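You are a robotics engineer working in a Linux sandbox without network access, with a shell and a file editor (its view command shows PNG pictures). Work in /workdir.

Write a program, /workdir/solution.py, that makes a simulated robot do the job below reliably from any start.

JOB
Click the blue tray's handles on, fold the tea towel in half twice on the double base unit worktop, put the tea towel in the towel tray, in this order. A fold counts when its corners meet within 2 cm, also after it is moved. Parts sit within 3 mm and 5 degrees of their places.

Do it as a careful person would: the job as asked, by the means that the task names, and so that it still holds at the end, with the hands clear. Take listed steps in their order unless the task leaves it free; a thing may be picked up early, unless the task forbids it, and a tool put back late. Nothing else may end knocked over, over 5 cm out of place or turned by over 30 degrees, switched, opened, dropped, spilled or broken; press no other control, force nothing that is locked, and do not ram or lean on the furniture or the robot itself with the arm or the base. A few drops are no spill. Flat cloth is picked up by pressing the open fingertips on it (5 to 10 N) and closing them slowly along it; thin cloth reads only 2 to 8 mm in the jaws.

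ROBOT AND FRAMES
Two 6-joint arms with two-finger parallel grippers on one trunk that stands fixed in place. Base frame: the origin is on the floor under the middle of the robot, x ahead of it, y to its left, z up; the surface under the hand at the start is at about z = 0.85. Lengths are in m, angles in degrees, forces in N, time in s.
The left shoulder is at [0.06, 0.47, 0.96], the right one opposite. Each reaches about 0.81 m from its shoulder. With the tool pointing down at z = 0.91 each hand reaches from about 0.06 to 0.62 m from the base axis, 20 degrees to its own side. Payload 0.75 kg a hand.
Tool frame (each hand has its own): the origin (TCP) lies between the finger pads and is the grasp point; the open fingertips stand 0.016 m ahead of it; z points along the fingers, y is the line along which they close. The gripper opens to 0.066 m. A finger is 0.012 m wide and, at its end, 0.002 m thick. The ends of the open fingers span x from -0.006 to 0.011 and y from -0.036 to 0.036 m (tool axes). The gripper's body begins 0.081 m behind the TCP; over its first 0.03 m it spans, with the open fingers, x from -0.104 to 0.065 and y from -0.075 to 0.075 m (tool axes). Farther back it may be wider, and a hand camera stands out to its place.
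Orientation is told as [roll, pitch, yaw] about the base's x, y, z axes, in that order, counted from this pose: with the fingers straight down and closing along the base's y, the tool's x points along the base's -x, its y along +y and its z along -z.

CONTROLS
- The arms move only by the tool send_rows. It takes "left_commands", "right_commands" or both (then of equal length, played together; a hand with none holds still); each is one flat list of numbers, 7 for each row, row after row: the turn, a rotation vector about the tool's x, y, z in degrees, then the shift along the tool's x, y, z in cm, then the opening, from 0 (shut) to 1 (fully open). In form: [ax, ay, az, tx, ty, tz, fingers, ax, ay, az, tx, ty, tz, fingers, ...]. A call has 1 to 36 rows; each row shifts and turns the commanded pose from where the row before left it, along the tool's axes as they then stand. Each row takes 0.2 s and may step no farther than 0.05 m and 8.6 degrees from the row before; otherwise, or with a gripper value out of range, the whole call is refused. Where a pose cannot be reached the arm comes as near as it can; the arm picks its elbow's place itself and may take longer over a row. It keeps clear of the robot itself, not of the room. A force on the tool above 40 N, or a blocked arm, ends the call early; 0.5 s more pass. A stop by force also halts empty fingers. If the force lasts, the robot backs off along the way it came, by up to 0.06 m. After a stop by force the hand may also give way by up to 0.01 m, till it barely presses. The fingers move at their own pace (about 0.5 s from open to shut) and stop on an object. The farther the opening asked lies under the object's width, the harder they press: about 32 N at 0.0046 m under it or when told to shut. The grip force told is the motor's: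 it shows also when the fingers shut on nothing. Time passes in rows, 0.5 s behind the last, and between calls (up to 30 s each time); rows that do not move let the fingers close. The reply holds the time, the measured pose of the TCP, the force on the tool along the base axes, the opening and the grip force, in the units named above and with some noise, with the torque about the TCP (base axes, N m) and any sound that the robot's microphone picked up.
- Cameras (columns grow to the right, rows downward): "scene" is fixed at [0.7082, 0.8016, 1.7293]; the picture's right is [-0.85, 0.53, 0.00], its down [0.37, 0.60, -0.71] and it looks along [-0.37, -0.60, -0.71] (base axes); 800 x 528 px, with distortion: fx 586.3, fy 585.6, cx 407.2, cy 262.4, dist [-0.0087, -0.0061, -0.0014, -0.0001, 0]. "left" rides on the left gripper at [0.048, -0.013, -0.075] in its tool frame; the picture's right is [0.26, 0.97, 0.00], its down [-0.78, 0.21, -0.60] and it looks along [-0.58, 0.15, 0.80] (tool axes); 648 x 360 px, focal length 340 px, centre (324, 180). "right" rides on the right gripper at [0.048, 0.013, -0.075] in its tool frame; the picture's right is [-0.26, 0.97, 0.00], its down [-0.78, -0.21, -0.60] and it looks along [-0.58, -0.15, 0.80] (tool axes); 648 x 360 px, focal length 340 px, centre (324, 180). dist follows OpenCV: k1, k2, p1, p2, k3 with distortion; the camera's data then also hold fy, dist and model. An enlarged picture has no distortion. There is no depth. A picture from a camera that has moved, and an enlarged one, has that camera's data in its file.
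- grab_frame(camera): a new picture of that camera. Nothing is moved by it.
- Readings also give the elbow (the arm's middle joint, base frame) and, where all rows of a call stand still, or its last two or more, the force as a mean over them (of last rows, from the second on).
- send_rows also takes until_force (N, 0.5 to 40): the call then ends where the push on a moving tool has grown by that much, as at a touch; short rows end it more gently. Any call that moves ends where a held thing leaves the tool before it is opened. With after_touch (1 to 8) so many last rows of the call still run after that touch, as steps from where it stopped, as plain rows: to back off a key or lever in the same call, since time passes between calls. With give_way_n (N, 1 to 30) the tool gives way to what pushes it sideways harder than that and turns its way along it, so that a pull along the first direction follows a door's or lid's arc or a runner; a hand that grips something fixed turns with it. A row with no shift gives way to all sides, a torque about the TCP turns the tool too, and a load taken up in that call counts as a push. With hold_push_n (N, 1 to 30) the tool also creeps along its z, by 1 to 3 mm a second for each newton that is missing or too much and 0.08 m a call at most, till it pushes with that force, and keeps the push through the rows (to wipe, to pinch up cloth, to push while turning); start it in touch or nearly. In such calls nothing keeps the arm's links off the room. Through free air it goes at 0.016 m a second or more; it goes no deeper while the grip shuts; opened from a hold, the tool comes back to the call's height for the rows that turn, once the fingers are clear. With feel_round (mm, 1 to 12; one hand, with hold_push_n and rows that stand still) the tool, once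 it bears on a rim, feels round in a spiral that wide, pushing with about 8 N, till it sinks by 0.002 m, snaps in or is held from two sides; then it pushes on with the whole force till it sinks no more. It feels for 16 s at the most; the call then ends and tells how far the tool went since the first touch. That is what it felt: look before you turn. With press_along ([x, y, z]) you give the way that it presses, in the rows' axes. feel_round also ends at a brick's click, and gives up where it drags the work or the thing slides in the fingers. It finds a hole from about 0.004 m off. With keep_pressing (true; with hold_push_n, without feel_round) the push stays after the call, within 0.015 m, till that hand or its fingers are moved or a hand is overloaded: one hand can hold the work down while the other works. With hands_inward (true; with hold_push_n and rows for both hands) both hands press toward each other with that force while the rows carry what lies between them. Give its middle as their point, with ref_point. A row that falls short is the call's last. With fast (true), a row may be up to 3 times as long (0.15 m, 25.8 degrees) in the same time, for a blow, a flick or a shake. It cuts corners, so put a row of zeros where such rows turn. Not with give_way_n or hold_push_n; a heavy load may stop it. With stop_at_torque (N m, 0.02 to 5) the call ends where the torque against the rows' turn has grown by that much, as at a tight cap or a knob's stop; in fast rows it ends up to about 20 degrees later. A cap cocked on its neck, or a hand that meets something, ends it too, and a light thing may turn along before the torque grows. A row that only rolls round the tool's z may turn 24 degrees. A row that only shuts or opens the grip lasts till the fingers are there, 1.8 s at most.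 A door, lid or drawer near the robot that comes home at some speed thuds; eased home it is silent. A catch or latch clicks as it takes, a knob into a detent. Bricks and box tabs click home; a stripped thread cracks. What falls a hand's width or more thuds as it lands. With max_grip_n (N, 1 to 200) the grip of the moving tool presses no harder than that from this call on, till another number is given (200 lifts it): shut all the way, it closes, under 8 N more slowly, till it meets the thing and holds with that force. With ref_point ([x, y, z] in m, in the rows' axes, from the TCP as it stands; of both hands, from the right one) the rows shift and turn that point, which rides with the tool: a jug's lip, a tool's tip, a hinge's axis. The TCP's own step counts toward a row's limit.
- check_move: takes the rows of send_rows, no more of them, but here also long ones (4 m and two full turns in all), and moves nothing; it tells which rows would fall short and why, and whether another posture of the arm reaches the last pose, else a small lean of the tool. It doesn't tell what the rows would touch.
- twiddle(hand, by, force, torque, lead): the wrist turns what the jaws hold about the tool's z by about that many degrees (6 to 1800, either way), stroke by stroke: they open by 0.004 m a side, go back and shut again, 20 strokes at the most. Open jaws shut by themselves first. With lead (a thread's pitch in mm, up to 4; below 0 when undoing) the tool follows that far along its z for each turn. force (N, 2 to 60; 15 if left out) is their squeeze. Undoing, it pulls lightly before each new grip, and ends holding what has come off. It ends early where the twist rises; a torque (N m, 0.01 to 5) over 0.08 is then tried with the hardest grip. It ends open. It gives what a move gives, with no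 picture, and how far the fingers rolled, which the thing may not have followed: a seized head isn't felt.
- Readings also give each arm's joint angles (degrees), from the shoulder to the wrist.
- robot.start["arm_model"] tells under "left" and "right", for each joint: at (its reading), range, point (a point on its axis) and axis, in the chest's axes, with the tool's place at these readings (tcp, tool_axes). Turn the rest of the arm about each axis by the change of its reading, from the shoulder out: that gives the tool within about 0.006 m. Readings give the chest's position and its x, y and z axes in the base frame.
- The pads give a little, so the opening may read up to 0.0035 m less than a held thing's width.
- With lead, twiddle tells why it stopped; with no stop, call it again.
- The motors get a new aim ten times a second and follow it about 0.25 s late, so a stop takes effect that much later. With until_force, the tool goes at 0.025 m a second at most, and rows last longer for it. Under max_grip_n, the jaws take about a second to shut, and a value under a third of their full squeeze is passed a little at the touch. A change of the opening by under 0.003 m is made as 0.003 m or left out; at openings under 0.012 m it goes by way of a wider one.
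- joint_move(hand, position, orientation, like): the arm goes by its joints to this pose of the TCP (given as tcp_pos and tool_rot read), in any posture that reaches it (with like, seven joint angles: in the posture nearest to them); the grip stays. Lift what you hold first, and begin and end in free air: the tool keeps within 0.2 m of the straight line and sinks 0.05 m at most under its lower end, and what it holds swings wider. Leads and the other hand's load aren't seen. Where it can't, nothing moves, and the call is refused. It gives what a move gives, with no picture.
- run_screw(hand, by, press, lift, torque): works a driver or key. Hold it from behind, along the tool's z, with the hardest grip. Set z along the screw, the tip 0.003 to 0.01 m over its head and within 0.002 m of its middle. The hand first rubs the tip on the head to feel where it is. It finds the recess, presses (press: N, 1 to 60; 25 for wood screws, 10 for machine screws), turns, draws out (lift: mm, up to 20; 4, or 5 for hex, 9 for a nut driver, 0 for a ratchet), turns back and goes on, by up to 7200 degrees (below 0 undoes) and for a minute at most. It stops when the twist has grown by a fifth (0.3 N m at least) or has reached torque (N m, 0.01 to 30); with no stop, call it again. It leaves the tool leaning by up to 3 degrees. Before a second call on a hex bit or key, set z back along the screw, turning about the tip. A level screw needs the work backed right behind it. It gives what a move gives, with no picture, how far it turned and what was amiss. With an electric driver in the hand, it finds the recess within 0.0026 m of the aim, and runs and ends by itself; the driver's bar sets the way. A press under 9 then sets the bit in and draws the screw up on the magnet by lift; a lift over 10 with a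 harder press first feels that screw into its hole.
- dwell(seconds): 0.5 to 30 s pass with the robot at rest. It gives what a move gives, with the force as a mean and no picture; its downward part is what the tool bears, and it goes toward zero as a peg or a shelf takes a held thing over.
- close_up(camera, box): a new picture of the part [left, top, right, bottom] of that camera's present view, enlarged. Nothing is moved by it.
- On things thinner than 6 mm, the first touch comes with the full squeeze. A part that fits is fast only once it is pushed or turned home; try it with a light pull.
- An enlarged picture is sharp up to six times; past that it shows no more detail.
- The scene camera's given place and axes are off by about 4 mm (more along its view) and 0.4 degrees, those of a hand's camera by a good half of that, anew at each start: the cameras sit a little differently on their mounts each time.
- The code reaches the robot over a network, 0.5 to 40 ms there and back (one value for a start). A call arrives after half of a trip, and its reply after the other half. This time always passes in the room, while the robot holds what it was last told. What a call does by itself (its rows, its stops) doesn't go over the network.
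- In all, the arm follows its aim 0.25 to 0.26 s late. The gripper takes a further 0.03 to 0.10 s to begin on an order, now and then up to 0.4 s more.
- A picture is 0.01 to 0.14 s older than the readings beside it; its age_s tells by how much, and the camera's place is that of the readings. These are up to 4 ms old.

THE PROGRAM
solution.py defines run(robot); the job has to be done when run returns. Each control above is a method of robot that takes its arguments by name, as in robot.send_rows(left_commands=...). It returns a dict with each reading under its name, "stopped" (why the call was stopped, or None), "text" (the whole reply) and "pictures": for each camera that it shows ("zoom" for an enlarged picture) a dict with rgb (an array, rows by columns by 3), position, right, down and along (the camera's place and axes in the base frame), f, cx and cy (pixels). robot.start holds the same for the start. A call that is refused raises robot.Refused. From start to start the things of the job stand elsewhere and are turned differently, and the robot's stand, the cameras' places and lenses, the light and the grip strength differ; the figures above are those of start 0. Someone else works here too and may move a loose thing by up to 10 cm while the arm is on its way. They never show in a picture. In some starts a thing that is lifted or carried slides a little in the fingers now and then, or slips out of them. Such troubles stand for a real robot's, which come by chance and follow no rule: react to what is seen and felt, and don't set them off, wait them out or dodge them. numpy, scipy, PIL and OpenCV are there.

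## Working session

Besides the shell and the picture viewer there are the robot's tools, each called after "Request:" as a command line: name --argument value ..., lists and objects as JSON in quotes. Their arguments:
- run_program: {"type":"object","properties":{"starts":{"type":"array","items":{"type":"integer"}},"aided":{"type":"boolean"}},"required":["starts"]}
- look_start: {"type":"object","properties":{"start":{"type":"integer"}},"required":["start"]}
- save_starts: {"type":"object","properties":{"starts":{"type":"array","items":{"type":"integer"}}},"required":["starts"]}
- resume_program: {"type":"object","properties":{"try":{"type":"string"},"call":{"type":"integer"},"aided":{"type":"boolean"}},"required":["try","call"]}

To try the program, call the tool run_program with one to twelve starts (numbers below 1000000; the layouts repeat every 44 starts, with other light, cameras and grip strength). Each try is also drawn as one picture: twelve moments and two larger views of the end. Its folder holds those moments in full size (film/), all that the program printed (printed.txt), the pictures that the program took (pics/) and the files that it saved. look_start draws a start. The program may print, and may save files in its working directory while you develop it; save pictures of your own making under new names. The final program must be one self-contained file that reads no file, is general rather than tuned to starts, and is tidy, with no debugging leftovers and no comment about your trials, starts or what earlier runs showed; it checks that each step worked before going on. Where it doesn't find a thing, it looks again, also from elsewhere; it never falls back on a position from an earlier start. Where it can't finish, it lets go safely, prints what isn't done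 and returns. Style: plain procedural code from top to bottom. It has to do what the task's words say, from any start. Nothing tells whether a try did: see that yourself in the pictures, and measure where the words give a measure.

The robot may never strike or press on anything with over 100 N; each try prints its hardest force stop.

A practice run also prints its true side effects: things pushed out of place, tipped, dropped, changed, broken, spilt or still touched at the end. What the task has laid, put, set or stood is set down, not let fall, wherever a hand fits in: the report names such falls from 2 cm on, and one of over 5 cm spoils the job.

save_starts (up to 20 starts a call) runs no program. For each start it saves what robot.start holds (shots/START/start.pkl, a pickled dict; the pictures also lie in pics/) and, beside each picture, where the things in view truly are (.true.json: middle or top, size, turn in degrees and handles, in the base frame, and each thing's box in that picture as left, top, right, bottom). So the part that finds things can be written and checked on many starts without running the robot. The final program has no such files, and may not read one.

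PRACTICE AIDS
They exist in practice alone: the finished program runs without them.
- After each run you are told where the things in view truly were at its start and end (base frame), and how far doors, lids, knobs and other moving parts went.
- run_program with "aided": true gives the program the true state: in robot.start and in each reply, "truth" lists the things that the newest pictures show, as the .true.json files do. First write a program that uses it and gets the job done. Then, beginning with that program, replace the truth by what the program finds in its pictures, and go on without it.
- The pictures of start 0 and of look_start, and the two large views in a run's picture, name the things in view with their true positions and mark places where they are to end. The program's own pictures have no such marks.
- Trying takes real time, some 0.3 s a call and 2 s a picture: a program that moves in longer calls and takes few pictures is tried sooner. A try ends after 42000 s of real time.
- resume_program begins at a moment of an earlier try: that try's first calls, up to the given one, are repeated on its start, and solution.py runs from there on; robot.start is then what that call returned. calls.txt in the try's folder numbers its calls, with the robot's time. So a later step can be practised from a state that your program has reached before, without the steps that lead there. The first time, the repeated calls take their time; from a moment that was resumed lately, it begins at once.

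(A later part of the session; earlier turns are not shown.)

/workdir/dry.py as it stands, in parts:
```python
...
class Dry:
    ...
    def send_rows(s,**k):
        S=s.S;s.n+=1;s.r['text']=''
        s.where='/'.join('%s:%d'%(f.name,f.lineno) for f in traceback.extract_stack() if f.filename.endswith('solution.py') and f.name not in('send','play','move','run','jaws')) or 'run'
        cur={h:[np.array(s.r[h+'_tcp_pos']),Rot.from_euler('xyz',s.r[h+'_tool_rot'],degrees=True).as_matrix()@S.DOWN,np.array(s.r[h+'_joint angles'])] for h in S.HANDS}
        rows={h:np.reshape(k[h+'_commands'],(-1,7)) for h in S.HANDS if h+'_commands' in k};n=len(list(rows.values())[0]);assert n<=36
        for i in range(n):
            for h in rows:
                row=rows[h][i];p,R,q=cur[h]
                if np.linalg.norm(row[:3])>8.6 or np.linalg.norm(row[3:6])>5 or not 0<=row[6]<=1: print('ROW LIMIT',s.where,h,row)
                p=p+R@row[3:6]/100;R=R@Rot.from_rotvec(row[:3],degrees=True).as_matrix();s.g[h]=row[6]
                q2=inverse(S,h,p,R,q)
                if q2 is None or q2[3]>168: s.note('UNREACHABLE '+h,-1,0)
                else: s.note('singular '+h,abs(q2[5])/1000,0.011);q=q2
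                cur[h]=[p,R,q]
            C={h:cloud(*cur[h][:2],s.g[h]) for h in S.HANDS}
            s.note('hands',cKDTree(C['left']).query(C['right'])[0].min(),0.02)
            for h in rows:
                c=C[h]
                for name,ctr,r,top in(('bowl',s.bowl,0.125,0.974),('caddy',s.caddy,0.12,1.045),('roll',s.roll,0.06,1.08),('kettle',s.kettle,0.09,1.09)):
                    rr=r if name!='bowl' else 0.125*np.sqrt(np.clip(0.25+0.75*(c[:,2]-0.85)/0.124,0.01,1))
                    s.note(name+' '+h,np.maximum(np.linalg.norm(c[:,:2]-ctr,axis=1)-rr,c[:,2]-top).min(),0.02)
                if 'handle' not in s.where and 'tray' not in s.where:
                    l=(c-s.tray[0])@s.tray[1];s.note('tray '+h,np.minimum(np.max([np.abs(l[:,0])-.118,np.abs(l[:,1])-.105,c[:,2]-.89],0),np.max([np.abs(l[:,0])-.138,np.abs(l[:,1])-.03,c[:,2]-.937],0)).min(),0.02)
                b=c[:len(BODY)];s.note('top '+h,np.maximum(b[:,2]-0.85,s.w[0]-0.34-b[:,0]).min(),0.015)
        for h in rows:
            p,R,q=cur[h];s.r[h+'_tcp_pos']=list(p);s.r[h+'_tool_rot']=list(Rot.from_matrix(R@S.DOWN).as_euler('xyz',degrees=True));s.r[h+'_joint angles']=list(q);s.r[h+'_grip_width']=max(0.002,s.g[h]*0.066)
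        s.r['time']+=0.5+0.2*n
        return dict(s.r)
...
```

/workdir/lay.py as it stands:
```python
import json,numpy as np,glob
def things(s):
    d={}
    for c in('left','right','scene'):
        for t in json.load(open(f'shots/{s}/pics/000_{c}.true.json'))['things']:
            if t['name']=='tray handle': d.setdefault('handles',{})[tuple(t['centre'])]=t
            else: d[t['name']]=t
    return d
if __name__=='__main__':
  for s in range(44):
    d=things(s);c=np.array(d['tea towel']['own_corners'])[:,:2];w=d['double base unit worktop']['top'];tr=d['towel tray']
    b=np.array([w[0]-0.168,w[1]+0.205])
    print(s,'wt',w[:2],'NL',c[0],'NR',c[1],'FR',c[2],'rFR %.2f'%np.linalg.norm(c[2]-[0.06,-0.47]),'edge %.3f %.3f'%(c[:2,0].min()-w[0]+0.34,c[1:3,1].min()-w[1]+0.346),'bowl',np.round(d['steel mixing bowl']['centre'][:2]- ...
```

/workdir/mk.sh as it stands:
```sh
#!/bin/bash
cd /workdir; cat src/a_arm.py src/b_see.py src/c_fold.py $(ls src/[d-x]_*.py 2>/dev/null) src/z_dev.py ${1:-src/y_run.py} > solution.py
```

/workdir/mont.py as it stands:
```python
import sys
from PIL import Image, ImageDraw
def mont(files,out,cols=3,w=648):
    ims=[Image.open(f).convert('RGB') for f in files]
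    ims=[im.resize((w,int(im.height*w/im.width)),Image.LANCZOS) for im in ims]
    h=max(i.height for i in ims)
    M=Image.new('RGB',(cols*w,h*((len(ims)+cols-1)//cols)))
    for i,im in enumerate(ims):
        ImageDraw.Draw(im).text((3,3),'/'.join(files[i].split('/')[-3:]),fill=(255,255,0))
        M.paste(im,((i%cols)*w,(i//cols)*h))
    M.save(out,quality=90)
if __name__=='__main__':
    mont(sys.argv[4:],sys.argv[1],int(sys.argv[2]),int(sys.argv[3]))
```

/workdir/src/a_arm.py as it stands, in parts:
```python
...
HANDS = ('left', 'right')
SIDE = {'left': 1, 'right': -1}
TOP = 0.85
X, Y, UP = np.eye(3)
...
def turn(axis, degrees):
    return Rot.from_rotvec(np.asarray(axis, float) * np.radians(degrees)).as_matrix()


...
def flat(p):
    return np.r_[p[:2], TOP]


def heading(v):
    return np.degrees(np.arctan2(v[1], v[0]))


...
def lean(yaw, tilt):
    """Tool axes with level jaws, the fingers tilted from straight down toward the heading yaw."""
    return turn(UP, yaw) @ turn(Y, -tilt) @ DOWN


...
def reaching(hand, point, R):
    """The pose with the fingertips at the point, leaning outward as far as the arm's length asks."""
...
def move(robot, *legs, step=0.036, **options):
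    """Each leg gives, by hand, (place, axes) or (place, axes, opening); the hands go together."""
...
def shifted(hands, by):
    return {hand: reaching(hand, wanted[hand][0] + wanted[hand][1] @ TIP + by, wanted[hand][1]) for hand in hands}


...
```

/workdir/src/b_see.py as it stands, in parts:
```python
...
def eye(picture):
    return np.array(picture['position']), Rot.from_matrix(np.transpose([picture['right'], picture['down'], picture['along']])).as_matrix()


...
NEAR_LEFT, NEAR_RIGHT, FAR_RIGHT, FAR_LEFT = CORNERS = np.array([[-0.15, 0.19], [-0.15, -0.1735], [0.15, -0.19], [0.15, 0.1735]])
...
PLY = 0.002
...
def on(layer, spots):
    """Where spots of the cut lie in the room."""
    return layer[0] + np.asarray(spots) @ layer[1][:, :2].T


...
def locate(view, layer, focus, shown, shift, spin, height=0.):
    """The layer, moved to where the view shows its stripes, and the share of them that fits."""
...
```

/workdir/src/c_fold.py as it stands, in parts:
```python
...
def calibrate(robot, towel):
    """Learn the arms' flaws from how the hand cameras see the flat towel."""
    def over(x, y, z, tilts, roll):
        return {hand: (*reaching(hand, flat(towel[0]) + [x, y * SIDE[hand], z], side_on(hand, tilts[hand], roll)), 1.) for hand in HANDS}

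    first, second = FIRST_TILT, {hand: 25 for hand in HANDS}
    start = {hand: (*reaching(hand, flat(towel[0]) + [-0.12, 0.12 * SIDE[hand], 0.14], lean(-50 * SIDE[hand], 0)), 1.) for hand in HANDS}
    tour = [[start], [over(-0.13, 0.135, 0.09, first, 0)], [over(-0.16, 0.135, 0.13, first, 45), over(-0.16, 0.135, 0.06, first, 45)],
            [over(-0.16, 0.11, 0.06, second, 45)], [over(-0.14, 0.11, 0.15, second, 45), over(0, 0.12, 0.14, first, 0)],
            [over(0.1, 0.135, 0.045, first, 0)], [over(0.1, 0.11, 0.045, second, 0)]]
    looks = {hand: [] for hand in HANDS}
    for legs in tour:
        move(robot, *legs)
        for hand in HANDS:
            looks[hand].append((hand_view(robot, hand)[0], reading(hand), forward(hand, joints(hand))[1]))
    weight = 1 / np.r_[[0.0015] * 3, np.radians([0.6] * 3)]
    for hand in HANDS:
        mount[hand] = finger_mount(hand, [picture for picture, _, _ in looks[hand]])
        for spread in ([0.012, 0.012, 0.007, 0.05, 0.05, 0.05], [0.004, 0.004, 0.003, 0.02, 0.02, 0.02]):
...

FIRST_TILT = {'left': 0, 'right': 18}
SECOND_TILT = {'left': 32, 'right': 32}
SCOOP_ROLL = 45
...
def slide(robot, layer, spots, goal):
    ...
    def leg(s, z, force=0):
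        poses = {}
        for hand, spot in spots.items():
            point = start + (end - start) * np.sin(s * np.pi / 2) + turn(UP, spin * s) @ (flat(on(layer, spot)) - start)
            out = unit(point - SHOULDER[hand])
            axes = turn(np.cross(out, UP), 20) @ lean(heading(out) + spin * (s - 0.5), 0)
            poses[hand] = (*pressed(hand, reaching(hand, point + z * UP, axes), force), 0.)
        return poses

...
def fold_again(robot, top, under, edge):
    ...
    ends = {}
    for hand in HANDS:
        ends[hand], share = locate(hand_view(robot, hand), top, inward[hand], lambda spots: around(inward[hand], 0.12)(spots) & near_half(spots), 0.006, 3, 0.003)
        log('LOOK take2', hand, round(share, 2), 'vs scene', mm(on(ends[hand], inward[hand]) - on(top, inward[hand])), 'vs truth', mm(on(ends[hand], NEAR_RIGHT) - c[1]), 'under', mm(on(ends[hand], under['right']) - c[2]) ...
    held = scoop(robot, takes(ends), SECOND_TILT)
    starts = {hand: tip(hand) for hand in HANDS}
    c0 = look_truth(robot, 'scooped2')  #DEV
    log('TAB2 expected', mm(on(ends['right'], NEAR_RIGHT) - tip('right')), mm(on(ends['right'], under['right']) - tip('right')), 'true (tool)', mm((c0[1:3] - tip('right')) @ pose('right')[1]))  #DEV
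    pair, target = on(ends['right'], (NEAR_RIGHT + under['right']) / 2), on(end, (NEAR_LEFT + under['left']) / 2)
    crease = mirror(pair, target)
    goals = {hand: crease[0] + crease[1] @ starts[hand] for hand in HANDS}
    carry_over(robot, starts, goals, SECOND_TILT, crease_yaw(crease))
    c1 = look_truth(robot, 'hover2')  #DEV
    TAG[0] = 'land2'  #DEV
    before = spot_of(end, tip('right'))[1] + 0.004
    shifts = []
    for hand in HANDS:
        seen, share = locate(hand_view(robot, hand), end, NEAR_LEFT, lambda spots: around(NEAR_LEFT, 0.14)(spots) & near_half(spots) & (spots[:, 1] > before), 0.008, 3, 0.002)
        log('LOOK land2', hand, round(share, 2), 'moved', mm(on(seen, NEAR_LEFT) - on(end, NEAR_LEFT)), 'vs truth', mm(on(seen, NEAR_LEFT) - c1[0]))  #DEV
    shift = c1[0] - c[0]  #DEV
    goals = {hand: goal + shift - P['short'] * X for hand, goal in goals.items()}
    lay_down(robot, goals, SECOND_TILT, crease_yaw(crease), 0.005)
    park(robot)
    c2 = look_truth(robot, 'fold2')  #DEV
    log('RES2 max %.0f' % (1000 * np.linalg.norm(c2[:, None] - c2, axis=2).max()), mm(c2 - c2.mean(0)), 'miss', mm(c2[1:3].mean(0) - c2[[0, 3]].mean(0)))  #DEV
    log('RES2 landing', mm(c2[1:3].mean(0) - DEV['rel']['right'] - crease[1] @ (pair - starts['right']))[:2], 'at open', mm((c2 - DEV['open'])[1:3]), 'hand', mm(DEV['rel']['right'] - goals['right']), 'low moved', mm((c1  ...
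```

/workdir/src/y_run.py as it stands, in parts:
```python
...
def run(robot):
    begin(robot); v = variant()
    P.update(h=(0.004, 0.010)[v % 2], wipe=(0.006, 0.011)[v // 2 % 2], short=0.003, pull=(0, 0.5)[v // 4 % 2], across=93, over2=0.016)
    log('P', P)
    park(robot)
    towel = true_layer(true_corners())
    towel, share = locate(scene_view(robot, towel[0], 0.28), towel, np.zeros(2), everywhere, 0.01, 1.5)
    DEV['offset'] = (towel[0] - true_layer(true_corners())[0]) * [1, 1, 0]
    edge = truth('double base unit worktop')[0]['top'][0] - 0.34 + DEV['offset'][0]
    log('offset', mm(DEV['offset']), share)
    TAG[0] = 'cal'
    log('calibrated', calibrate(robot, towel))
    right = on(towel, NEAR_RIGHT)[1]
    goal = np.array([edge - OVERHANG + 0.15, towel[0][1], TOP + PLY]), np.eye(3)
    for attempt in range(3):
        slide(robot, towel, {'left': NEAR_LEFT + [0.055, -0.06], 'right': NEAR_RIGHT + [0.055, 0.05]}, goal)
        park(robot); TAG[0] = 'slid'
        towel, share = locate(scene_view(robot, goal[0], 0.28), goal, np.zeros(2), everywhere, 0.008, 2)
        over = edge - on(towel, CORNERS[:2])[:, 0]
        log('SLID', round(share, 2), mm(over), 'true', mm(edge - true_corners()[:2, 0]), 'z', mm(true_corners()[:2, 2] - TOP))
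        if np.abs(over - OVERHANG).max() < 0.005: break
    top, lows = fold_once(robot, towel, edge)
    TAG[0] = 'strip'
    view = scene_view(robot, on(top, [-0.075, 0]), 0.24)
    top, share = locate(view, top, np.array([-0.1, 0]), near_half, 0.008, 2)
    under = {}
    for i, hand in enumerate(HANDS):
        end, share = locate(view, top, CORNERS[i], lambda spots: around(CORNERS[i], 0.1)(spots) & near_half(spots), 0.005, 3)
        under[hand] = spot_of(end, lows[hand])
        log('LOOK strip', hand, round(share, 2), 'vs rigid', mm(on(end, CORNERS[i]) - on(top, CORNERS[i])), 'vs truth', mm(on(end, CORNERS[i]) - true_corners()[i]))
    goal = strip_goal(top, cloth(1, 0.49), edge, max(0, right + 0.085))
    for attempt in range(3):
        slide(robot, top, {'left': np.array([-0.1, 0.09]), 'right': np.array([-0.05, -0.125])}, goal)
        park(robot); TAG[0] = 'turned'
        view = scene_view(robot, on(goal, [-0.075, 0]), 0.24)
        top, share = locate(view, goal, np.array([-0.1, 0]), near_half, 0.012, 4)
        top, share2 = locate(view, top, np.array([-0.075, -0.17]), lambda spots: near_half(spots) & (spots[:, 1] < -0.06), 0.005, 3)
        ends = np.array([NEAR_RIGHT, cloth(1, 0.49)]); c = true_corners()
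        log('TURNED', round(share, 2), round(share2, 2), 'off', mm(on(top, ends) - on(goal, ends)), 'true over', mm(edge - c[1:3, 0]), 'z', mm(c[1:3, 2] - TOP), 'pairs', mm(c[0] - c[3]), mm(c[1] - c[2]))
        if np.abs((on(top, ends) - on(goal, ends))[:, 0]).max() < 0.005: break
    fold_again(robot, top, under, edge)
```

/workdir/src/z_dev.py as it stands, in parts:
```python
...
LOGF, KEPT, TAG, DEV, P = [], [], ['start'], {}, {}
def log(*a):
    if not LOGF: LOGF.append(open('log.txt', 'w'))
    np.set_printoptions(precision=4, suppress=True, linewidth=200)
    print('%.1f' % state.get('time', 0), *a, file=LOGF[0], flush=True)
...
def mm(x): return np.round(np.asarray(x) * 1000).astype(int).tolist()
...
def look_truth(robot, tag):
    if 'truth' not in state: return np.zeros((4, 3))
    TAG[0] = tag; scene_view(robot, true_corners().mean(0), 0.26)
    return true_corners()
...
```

```bash
cd /workdir && python3 - <<'EOF'
import re
s=open('src/c_fold.py').read()
s=s.replace("FIRST_TILT = {'left': 0, 'right': 18}","FIRST_TILT = {'left': -15, 'right': 10}")
s=s.replace("""    start = {hand: (*reaching(hand, flat(towel[0]) + [-0.12, 0.12 * SIDE[hand], 0.14], lean(-50 * SIDE[hand], 0)), 1.) for hand in HANDS}
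    tour = [[start], [over(-0.13, 0.135, 0.09, first, 0)], [over(-0.16, 0.135, 0.13, first, 45), over(-0.16, 0.135, 0.06, first, 45)],
            [over(-0.16, 0.11, 0.06, second, 45)], [over(-0.14, 0.11, 0.15, second, 45), over(0, 0.12, 0.14, first, 0)],
            [over(0.1, 0.135, 0.045, first, 0)], [over(0.1, 0.11, 0.045, second, 0)]]
""","""    start = {hand: (*reaching(hand, flat(towel[0]) + [-0.12, 0.13 * SIDE[hand], 0.14], lean(-40 * SIDE[hand], 0)), 1.) for hand in HANDS}
    tour = [[start], [over(-0.13, 0.145, 0.09, first, 0)], [over(-0.17, 0.145, 0.13, first, 45), over(-0.17, 0.145, 0.065, first, 45)],
            [over(-0.17, 0.1, 0.065, second, 45)], [over(-0.14, 0.11, 0.16, second, 45), over(0, 0.145, 0.14, first, 0)],
            [over(0.07, 0.145, 0.06, first, 0)], [over(0.07, 0.085, 0.05, second, 0)]]
""")
s=s.replace("lean(heading(out) + spin * (s - 0.5), 0)","lean(heading(out) + spin * (s - 0.33 - 0.17 * SIDE[hand]), 0)")
s=s.replace("""    pair, target = on(ends['right'], (NEAR_RIGHT + under['right']) / 2), on(end, (NEAR_LEFT + under['left']) / 2)
""","""    back = (0.215 - starts['right'][0]) * X
    move(robot, shifted(HANDS, back + 0.005 * UP), step=0.015)
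    starts = {hand: start + back for hand, start in starts.items()}
    end, ends['right'] = (end[0] + back, end[1]), (ends['right'][0] + back, ends['right'][1])
    c00 = look_truth(robot, 'drawn'); log('DRAWN', mm(back), mm((c00 - c - back)[[0, 3], :2])); c = c + back  #DEV
    pair, target = on(ends['right'], (NEAR_RIGHT + under['right']) / 2), on(end, (NEAR_LEFT + under['left']) / 2)
""")
open('src/c_fold.py','w').write(s)
s=open('src/y_run.py').read()
s=s.replace("towel[0][1], TOP + PLY]), np.eye(3)","towel[0][1] - 0.01, TOP + PLY]), np.eye(3)")
s=s.replace("NEAR_LEFT + [0.055, -0.06], 'right': NEAR_RIGHT + [0.055, 0.05]","NEAR_LEFT + [0.055, -0.07], 'right': NEAR_RIGHT + [0.055, 0.06]")
open('src/y_run.py','w').write(s)
s=open('dry.py').read()
s=s.replace("s.where='/'.join(","s.where='#%d '%s.n+'/'.join(")
open('dry.py','w').write(s)
EOF
./mk.sh && time python3 dry.py 0 7 14 33 19
```

```text
-- 0 calls 43 t 96
    bowl left 14 #9 slide:506
    bowl left 13 #10 slide:507
    bowl left 19 #19 fold_once:619/carry_over:574
    tray right 10 #26 slide:506
    tray right 6 #27 slide:507
    tray right 1 #28 slide:511
    hands 6 #28 slide:511
    hands 5 #29 slide:518
    hands 2 #30 park:238
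    tray right 17 #32 fold_again:662/scoop:537
    tray right 19 #33 fold_again:662/scoop:539
    tray right 20 #34 fold_again:662/scoop:543
    tray right 20 #35 fold_again:662/scoop:546
    top left 3 #41 fold_again:684/lay_down:590
-- 7 calls 43 t 102
    bowl left 13 #7 calibrate:458
    bowl left 10 #8 calibrate:458
    bowl left 13 #9 slide:506
    bowl left -1 #19 fold_once:619/carry_over:574
    bowl left 1 #20 fold_once:629/lay_down:584
    tray right 17 #20 fold_once:629/lay_down:584
    bowl left 3 #21 fold_once:629/lay_down:585
    bowl left 4 #22 fold_once:629/lay_down:588
    bowl left 4 #23 fold_once:629/lay_down:590
    bowl left 8 #24 fold_once:629/lay_down:592
    bowl left 14 #25 fold_once:630/park:238
    tray right 16 #27 slide:507
    tray right 20 #28 slide:511
    hands 4 #28 slide:511
    hands 4 #29 slide:518
    hands 1 #30 park:238
    bowl left -6 #38 fold_again:684/lay_down:584
    top left 11 #38 fold_again:684/lay_down:584
    bowl left -15 #39 fold_again:684/lay_down:585
    top left -10 #39 fold_again:684/lay_down:585
    bowl left -13 #40 fold_again:684/lay_down:588
    top left -10 #40 fold_again:684/lay_down:588
    bowl left -10 #41 fold_again:684/lay_down:590
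    top left -39 #41 fold_again:684/lay_down:590
    top right 4 #41 fold_again:684/lay_down:590
    bowl left 7 #42 fold_again:684/lay_down:592
    top left -122 #42 fold_again:684/lay_down:592
    top right 8 #42 fold_again:684/lay_down:592
    UNREACHABLE left -1000 #42 fold_again:684/lay_down:592
    UNREACHABLE left -1000 #43 fold_again:685/park:238
    top left -119 #43 fold_again:685/park:238
    bowl left -32 #43 fold_again:685/park:238
-- 14 calls 43 t 97
    tray right 19 #7 calibrate:458
    tray right 13 #9 slide:506
    tray right 8 #10 slide:507
    tray right 8 #11 slide:511
    tray right 7 #19 fold_once:619/carry_over:574
    tray right 2 #20 fold_once:629/lay_down:584
    tray right -1 #21 fold_once:629/lay_down:585
    tray right -1 #22 fold_once:629/lay_down:588
    tray right -6 #23 fold_once:629/lay_down:590
    tray right 7 #24 fold_once:629/lay_down:592
    tray right -5 #26 slide:506
    tray right -16 #27 slide:507
    tray right -13 #28 slide:511
    hands 6 #28 slide:511
    tray left 16 #28 slide:511
    hands 6 #29 slide:518
    tray left 16 #29 slide:518
    hands 3 #30 park:238
    tray right 9 #37 fold_again:674/carry_over:574
    tray right 9 #38 fold_again:684/lay_down:584
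    tray right 5 #39 fold_again:684/lay_down:585
    tray right 10 #40 fold_again:684/lay_down:588
    tray right 5 #41 fold_again:684/lay_down:590
    top left 13 #41 fold_again:684/lay_down:590
-- 33 calls 43 t 102
    bowl left 13 #9 slide:506
    bowl left 9 #10 slide:507
    bowl left 16 #11 slide:511
    tray right 18 #11 slide:511
    bowl left 10 #19 fold_once:619/carry_over:574
    bowl left 12 #20 fold_once:629/lay_down:584
    tray right 15 #20 fold_once:629/lay_down:584
    bowl left 15 #21 fold_once:629/lay_down:585
    bowl left 15 #22 fold_once:629/lay_down:588
    bowl left 15 #23 fold_once:629/lay_down:590
    bowl left 15 #24 fold_once:629/lay_down:592
    bowl left 19 #25 fold_once:630/park:238
    tray right 14 #26 slide:506
    tray right 11 #27 slide:507
    tray right 15 #28 slide:511
    hands 4 #28 slide:511
    hands 4 #29 slide:518
    hands 1 #30 park:238
    bowl left -6 #38 fold_again:684/lay_down:584
    top left 11 #38 fold_again:684/lay_down:584
    bowl left -15 #39 fold_again:684/lay_down:585
    top left -10 #39 fold_again:684/lay_down:585
    bowl left -13 #40 fold_again:684/lay_down:588
    top left -10 #40 fold_again:684/lay_down:588
    bowl left -10 #41 fold_again:684/lay_down:590
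    top left -39 #41 fold_again:684/lay_down:590
    top right 4 #41 fold_again:684/lay_down:590
    bowl left 7 #42 fold_again:684/lay_down:592
    top left -122 #42 fold_again:684/lay_down:592
    top right 8 #42 fold_again:684/lay_down:592
    UNREACHABLE left -1000 #42 fold_again:684/lay_down:592
    UNREACHABLE left -1000 #43 fold_again:685/park:238
    top left -119 #43 fold_again:685/park:238
    bowl left -31 #43 fold_again:685/park:238
-- 19 calls 43 t 104
    tray right 14 #19 fold_once:619/carry_over:574
    tray right 13 #20 fold_once:629/lay_down:584
    tray right 19 #21 fold_once:629/lay_down:585
    tray right 13 #23 fold_once:629/lay_down:590
    tray right 17 #24 fold_once:629/lay_down:592
    tray right 18 #26 slide:506
    tray right 14 #27 slide:507
    tray right 5 #28 slide:511
    hands 5 #28 slide:511
    hands 4 #29 slide:518
    hands 1 #30 park:238
    tray right -11 #37 fold_again:674/carry_over:574
    tray right -2 #38 fold_again:684/lay_down:584
    top left 11 #38 fold_again:684/lay_down:584
    top left -10 #39 fold_again:684/lay_down:585
    tray right 15 #39 fold_again:684/lay_down:585
    top left -10 #40 fold_again:684/lay_down:588
    tray right 17 #40 fold_again:684/lay_down:588
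    top left -39 #41 fold_again:684/lay_down:590
    tray right 5 #41 fold_again:684/lay_down:590
    top right 4 #41 fold_again:684/lay_down:590
    top left -122 #42 fold_again:684/lay_down:592
    tray right 5 #42 fold_again:684/lay_down:592
    top right 8 #42 fold_again:684/lay_down:592
    UNREACHABLE left -1000 #42 fold_again:684/lay_down:592
    UNREACHABLE left -1000 #43 fold_again:685/park:238
    top left -119 #43 fold_again:685/park:238
real	0m17.860s
user	0m17.572s
sys	0m0.186s
```

```bash
cd /workdir && python3 - <<'EOF'
s=open('src/c_fold.py').read()
s=s.replace("""    shifts = []
    for hand in HANDS:
        seen, share = locate(""","""    shifts = []
    for hand in HANDS:
        seen, share = locate(""")
s=s.replace("""'vs truth', mm(on(seen, NEAR_LEFT) - c1[0]))  #DEV
    shift = c1[0] - c[0]  #DEV
""","""'vs truth', mm(on(seen, NEAR_LEFT) - c1[0]))  #DEV
        if share > 0.6:
            shifts.append((on(seen, NEAR_LEFT) - on(end, NEAR_LEFT)) * [1, 1, 0])
    shift = shifts[-1] if shifts else (c1[0] - c[0]) * [1, 1, 0]
""")
s=s.replace("axes = turn(np.cross(out, UP), 20) @ lean(heading(out) + spin * (s - 0.33 - 0.17 * SIDE[hand]), 0)","axes = turn(np.cross(out, UP), P['lean']) @ lean(heading(out) + spin * (s - P['bias'][hand]), 0)")
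open('src/c_fold.py','w').write(s)
s=open('src/y_run.py').read()
s=s.replace("across=93, over2=0.016)","across=93, over2=0.016, lean=12, bias=dict(left=0.5, right=0.5), spots=dict(left=np.array([-0.06, 0.085]), right=np.array([-0.085, -0.115])))\n    P.update(eval(os.environ.get('PP', '{}')))")
s=s.replace("{'left': np.array([-0.1, 0.09]), 'right': np.array([-0.05, -0.125])}","P['spots']")
open('src/y_run.py','w').write(s)
EOF
./mk.sh; for p in "{}" "dict(bias=dict(left=.5,right=.2))" "dict(bias=dict(left=.3,right=.3),lean=5)" "dict(bias=dict(left=.7,right=.2))"; do echo "== $p"; PP="$p" python3 dry.py 0 7 14 | grep -E "^--|#(2[6-9]|30|9|10|11) "; done; python3 dry.py 0 7 14 19 | grep -E "^--|#(3[1-9]|4)"
```

```text
== {}
-- 0 calls 43 t 97
    bowl left 17 #9 slide:506
    bowl left 16 #10 slide:507
    tray right 1 #28 slide:511
    hands 4 #28 slide:511
    hands 3 #29 slide:518
    hands 1 #30 park:238
-- 7 calls 43 t 95
    bowl left 15 #9 slide:506
    hands 3 #28 slide:511
    hands 2 #29 slide:518
    hands 1 #30 park:238
-- 14 calls 43 t 98
    tray right 14 #9 slide:506
    tray right 19 #10 slide:507
    tray right 19 #11 slide:511
    tray right -2 #26 slide:506
    tray right -5 #27 slide:507
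    tray right -15 #28 slide:511
    hands 5 #28 slide:511
    tray left 19 #28 slide:511
    hands 2 #29 slide:518
    tray left 19 #29 slide:518
    hands 3 #30 park:238
== dict(bias=dict(left=.5,right=.2))
-- 0 calls 43 t 97
    bowl left 17 #9 slide:506
    bowl left 16 #10 slide:507
    tray right -1 #28 slide:511
    hands 11 #28 slide:511
    hands 10 #29 slide:518
    hands 3 #30 park:238
-- 7 calls 43 t 95
    bowl left 15 #9 slide:506
    hands 3 #28 slide:511
    hands 1 #29 slide:518
    hands 2 #30 park:238
-- 14 calls 43 t 98
    tray right 14 #9 slide:506
    tray right 18 #10 slide:507
    tray right 18 #11 slide:511
    tray right 2 #26 slide:506
    tray right -1 #27 slide:507
    tray right -17 #28 slide:511
    hands 3 #28 slide:511
    tray left 19 #28 slide:511
    hands 5 #29 slide:518
    tray left 19 #29 slide:518
    tray right 20 #29 slide:518
    hands 3 #30 park:238
== dict(bias=dict(left=.3,right=.3),lean=5)
-- 0 calls 43 t 97
    hands 1 #28 slide:511
    tray right 8 #28 slide:511
    hands 2 #29 slide:518
    hands 1 #30 park:238
-- 7 calls 43 t 95
    bowl left 17 #9 slide:506
    hands 14 #9 slide:506
    hands 19 #11 slide:511
    hands 19 #27 slide:507
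    hands 0 #28 slide:511
    hands 1 #29 slide:518
    hands 1 #30 park:238
-- 14 calls 43 t 98
    tray right 14 #9 slide:506
    tray right 0 #26 slide:506
    tray right -2 #27 slide:507
    tray right -12 #28 slide:511
    hands 2 #28 slide:511
    tray left 18 #28 slide:511
    hands 2 #29 slide:518
    tray left 18 #29 slide:518
    hands 2 #30 park:238
== dict(bias=dict(left=.7,right=.2))
-- 0 calls 43 t 97
    bowl left 17 #9 slide:506
    bowl left 16 #10 slide:507
    tray right -1 #28 slide:511
    hands 4 #28 slide:511
    hands 4 #29 slide:518
    hands 5 #30 park:238
-- 7 calls 43 t 95
    bowl left 15 #9 slide:506
    hands 10 #28 slide:511
    hands 10 #29 slide:518
    hands 3 #30 park:238
-- 14 calls 43 t 98
    tray right 14 #9 slide:506
    tray right 18 #10 slide:507
    tray right 18 #11 slide:511
    tray right 2 #26 slide:506
    tray right -1 #27 slide:507
    tray right -17 #28 slide:511
    hands 5 #28 slide:511
    hands 4 #29 slide:518
    tray right 20 #29 slide:518
    hands 2 #30 park:238
-- 0 calls 43 t 97
    tray right 17 #32 fold_again:662/scoop:537
    tray right 19 #33 fold_again:662/scoop:539
    tray right 20 #34 fold_again:662/scoop:543
    tray right 20 #35 fold_again:662/scoop:546
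    tray right 19 #38 fold_again:686/lay_down:584
    tray right 8 #39 fold_again:686/lay_down:585
    tray right 9 #40 fold_again:686/lay_down:588
    tray right 16 #41 fold_again:686/lay_down:590
-- 7 calls 43 t 95
    bowl left 14 #41 fold_again:686/lay_down:590
-- 14 calls 43 t 98
    tray right 9 #37 fold_again:674/carry_over:574
    tray right 7 #38 fold_again:686/lay_down:584
    tray right 1 #39 fold_again:686/lay_down:585
    tray right 5 #40 fold_again:686/lay_down:588
    tray right -1 #41 fold_again:686/lay_down:590
    tray right 15 #42 fold_again:686/lay_down:592
-- 19 calls 43 t 98
    tray right -11 #37 fold_again:674/carry_over:574
    tray right -6 #38 fold_again:686/lay_down:584
    tray right 3 #39 fold_again:686/lay_down:585
    tray right 5 #40 fold_again:686/lay_down:588
    tray right 7 #41 fold_again:686/lay_down:590
    tray right 13 #42 fold_again:686/lay_down:592
```

```bash
cd /workdir && python3 - <<'EOF'
s=open('dry.py').read()
s=s.replace("        for h in rows:\n            p,R,q=cur[h];s.r","""        if str(s.n) in os.environ.get('DRAW','').split(','):
            import cv2
            im=np.full((600,900,3),255,np.uint8);px=lambda p:(int(450-p[1]*1000),int(750-p[0]*1000))
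            cv2.circle(im,px(s.bowl),125,(0,0,0));cv2.line(im,px([s.w[0]-.34,1]),px([s.w[0]-.34,-1]),(0,0,0))
            for a,b in((.118,.105),(.138,.03)): cv2.polylines(im,[np.array([px(s.tray[0]+s.tray[1]@[i*a,j*b,0]) for i,j in((1,1),(1,-1),(-1,-1),(-1,1))])],True,(255,0,0))
            for h in S.HANDS:
                for p in sorted(C[h],key=lambda p:-p[2]):
                    t=np.clip((p[2]-.85)/.2,0,1);cv2.circle(im,px(p),2,(int(200*t),int(200*t),255) if h=='left' else (int(200*t),160,int(200*t)),-1)
            cv2.putText(im,s.where,(5,20),0,.6,(0,0,0));cv2.imwrite('/workdir/v/dry%d.png'%s.n,im)
        for h in rows:
            p,R,q=cur[h];s.r""")
open('dry.py','w').write(s)
EOF
DRAW=27,28,39,21 python3 dry.py 14 >/dev/null; python3 mont.py v/m.jpg 2 750 v/dry21.png v/dry27.png v/dry28.png v/dry39.png
```

```text
(no output)
```

View /workdir/v/m.jpg

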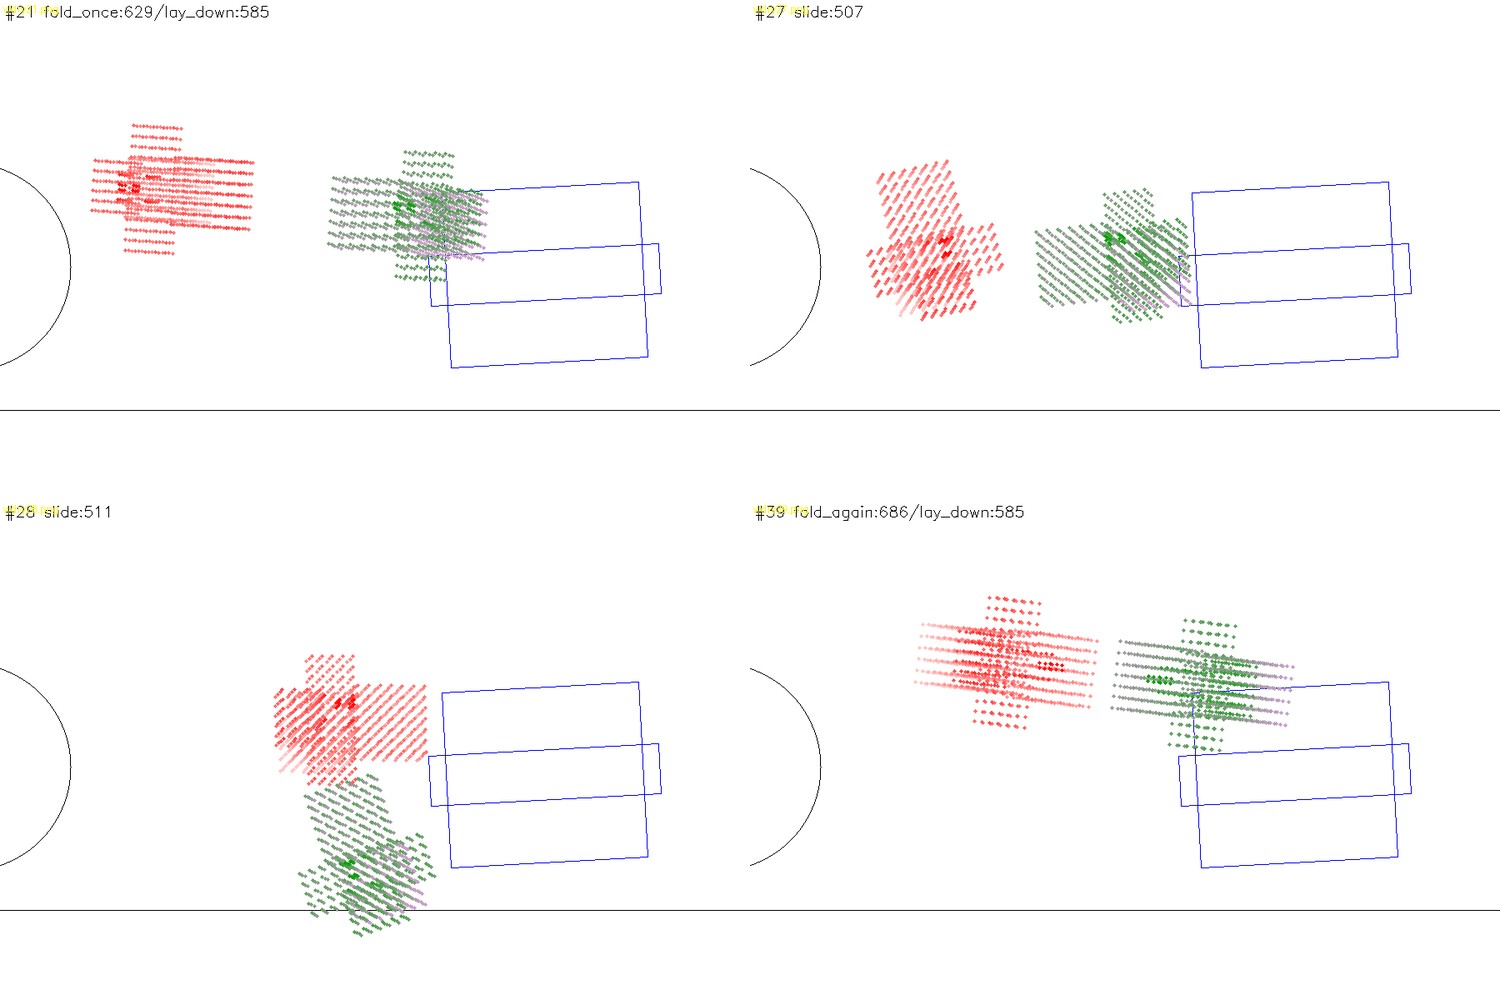

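```bash
cd /workdir && python3 - <<'EOF'
s=open('src/c_fold.py').read()
s=s.replace("(end - start) * np.sin(s * np.pi / 2)","(end - start) * [s, s * s, 0]")
s=s.replace("axes = turn(np.cross(out, UP), P['lean']) @ lean(heading(out) + spin * (s - P['bias'][hand]), 0)","axes = turn(np.cross(out, UP), P['lean']) @ lean(P['head'][hand] + P['spin'] * spin * s, 0)")
s=s.replace("SECOND_TILT = {'left': 32, 'right': 32}","SECOND_TILT = {'left': 35, 'right': 29}")
open('src/c_fold.py','w').write(s)
s=open('src/y_run.py').read()
s=s.replace("bias=dict(left=0.5, right=0.5)","head=dict(left=-20, right=130), spin=0.4")
s=s.replace("max(0, right + 0.085)","max(0, right + 0.11)")
open('src/y_run.py','w').write(s)
EOF
./mk.sh; for p in "{}" "dict(head=dict(left=-30,right=140),spin=0.3)" ; do echo "== $p"; PP="$p" python3 dry.py 0 7 14 19| grep -E "^--|#(2[6-9]|30|9|10|11) "; done; python3 dry.py 0 7 14 19 | grep -E "^--|#(3[1-9]|4)"
```

```text
== {}
-- 0 calls 43 t 96
    bowl left 20 #9 slide:506
    bowl left 19 #10 slide:507
-- 7 calls 43 t 96
    bowl left 13 #9 slide:506
-- 14 calls 43 t 97
    tray right 12 #9 slide:506
    tray right 16 #10 slide:507
    tray right 5 #26 slide:506
    tray right -4 #27 slide:507
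    tray right -1 #28 slide:511
-- 19 calls 43 t 97
== dict(head=dict(left=-30,right=140),spin=0.3)
-- 0 calls 43 t 97
    bowl left 19 #9 slide:506
    bowl left 18 #10 slide:507
-- 7 calls 43 t 96
    bowl left 14 #9 slide:506
-- 14 calls 43 t 97
    tray right 15 #9 slide:506
    tray right 14 #10 slide:507
    tray right 19 #11 slide:511
    tray right 6 #26 slide:506
    tray right -11 #27 slide:507
    tray right -7 #28 slide:511
-- 19 calls 43 t 98
-- 0 calls 43 t 96
    singular left 11 #37 fold_again:674/carry_over:574
    tray right 18 #39 fold_again:686/lay_down:585
    tray right 19 #40 fold_again:686/lay_down:588
    tray right 18 #41 fold_again:686/lay_down:590
-- 7 calls 43 t 96
    bowl left 11 #41 fold_again:686/lay_down:590
    bowl left 19 #42 fold_again:686/lay_down:592
-- 14 calls 43 t 97
    singular left 8 #37 fold_again:674/carry_over:574
    tray right 10 #37 fold_again:674/carry_over:574
    tray right 6 #38 fold_again:686/lay_down:584
    tray right 0 #39 fold_again:686/lay_down:585
    tray right 3 #40 fold_again:686/lay_down:588
    tray right -3 #41 fold_again:686/lay_down:590
    tray right 10 #42 fold_again:686/lay_down:592
-- 19 calls 43 t 97
    tray right 2 #37 fold_again:674/carry_over:574
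    tray right -2 #38 fold_again:686/lay_down:584
    tray right 4 #39 fold_again:686/lay_down:585
    tray right 12 #40 fold_again:686/lay_down:588
    tray right 10 #41 fold_again:686/lay_down:590
```

```bash
cd /workdir && sed -i "s/head=dict(left=-20, right=130), spin=0.4/head=dict(left=-20, right=115), spin=0.25/" src/y_run.py && ./mk.sh && python3 dry.py 0 7 14 | grep -E "^--|#(2[6-9]|30|9|10|11) "
```

```text
-- 0 calls 43 t 95
    bowl left 20 #9 slide:506
    bowl left 19 #10 slide:507
-- 7 calls 43 t 95
    bowl left 13 #9 slide:506
-- 14 calls 43 t 96
    tray right 12 #9 slide:506
    tray right 18 #10 slide:507
    tray right 6 #26 slide:506
    tray right 3 #27 slide:507
    tray right -5 #28 slide:511
```

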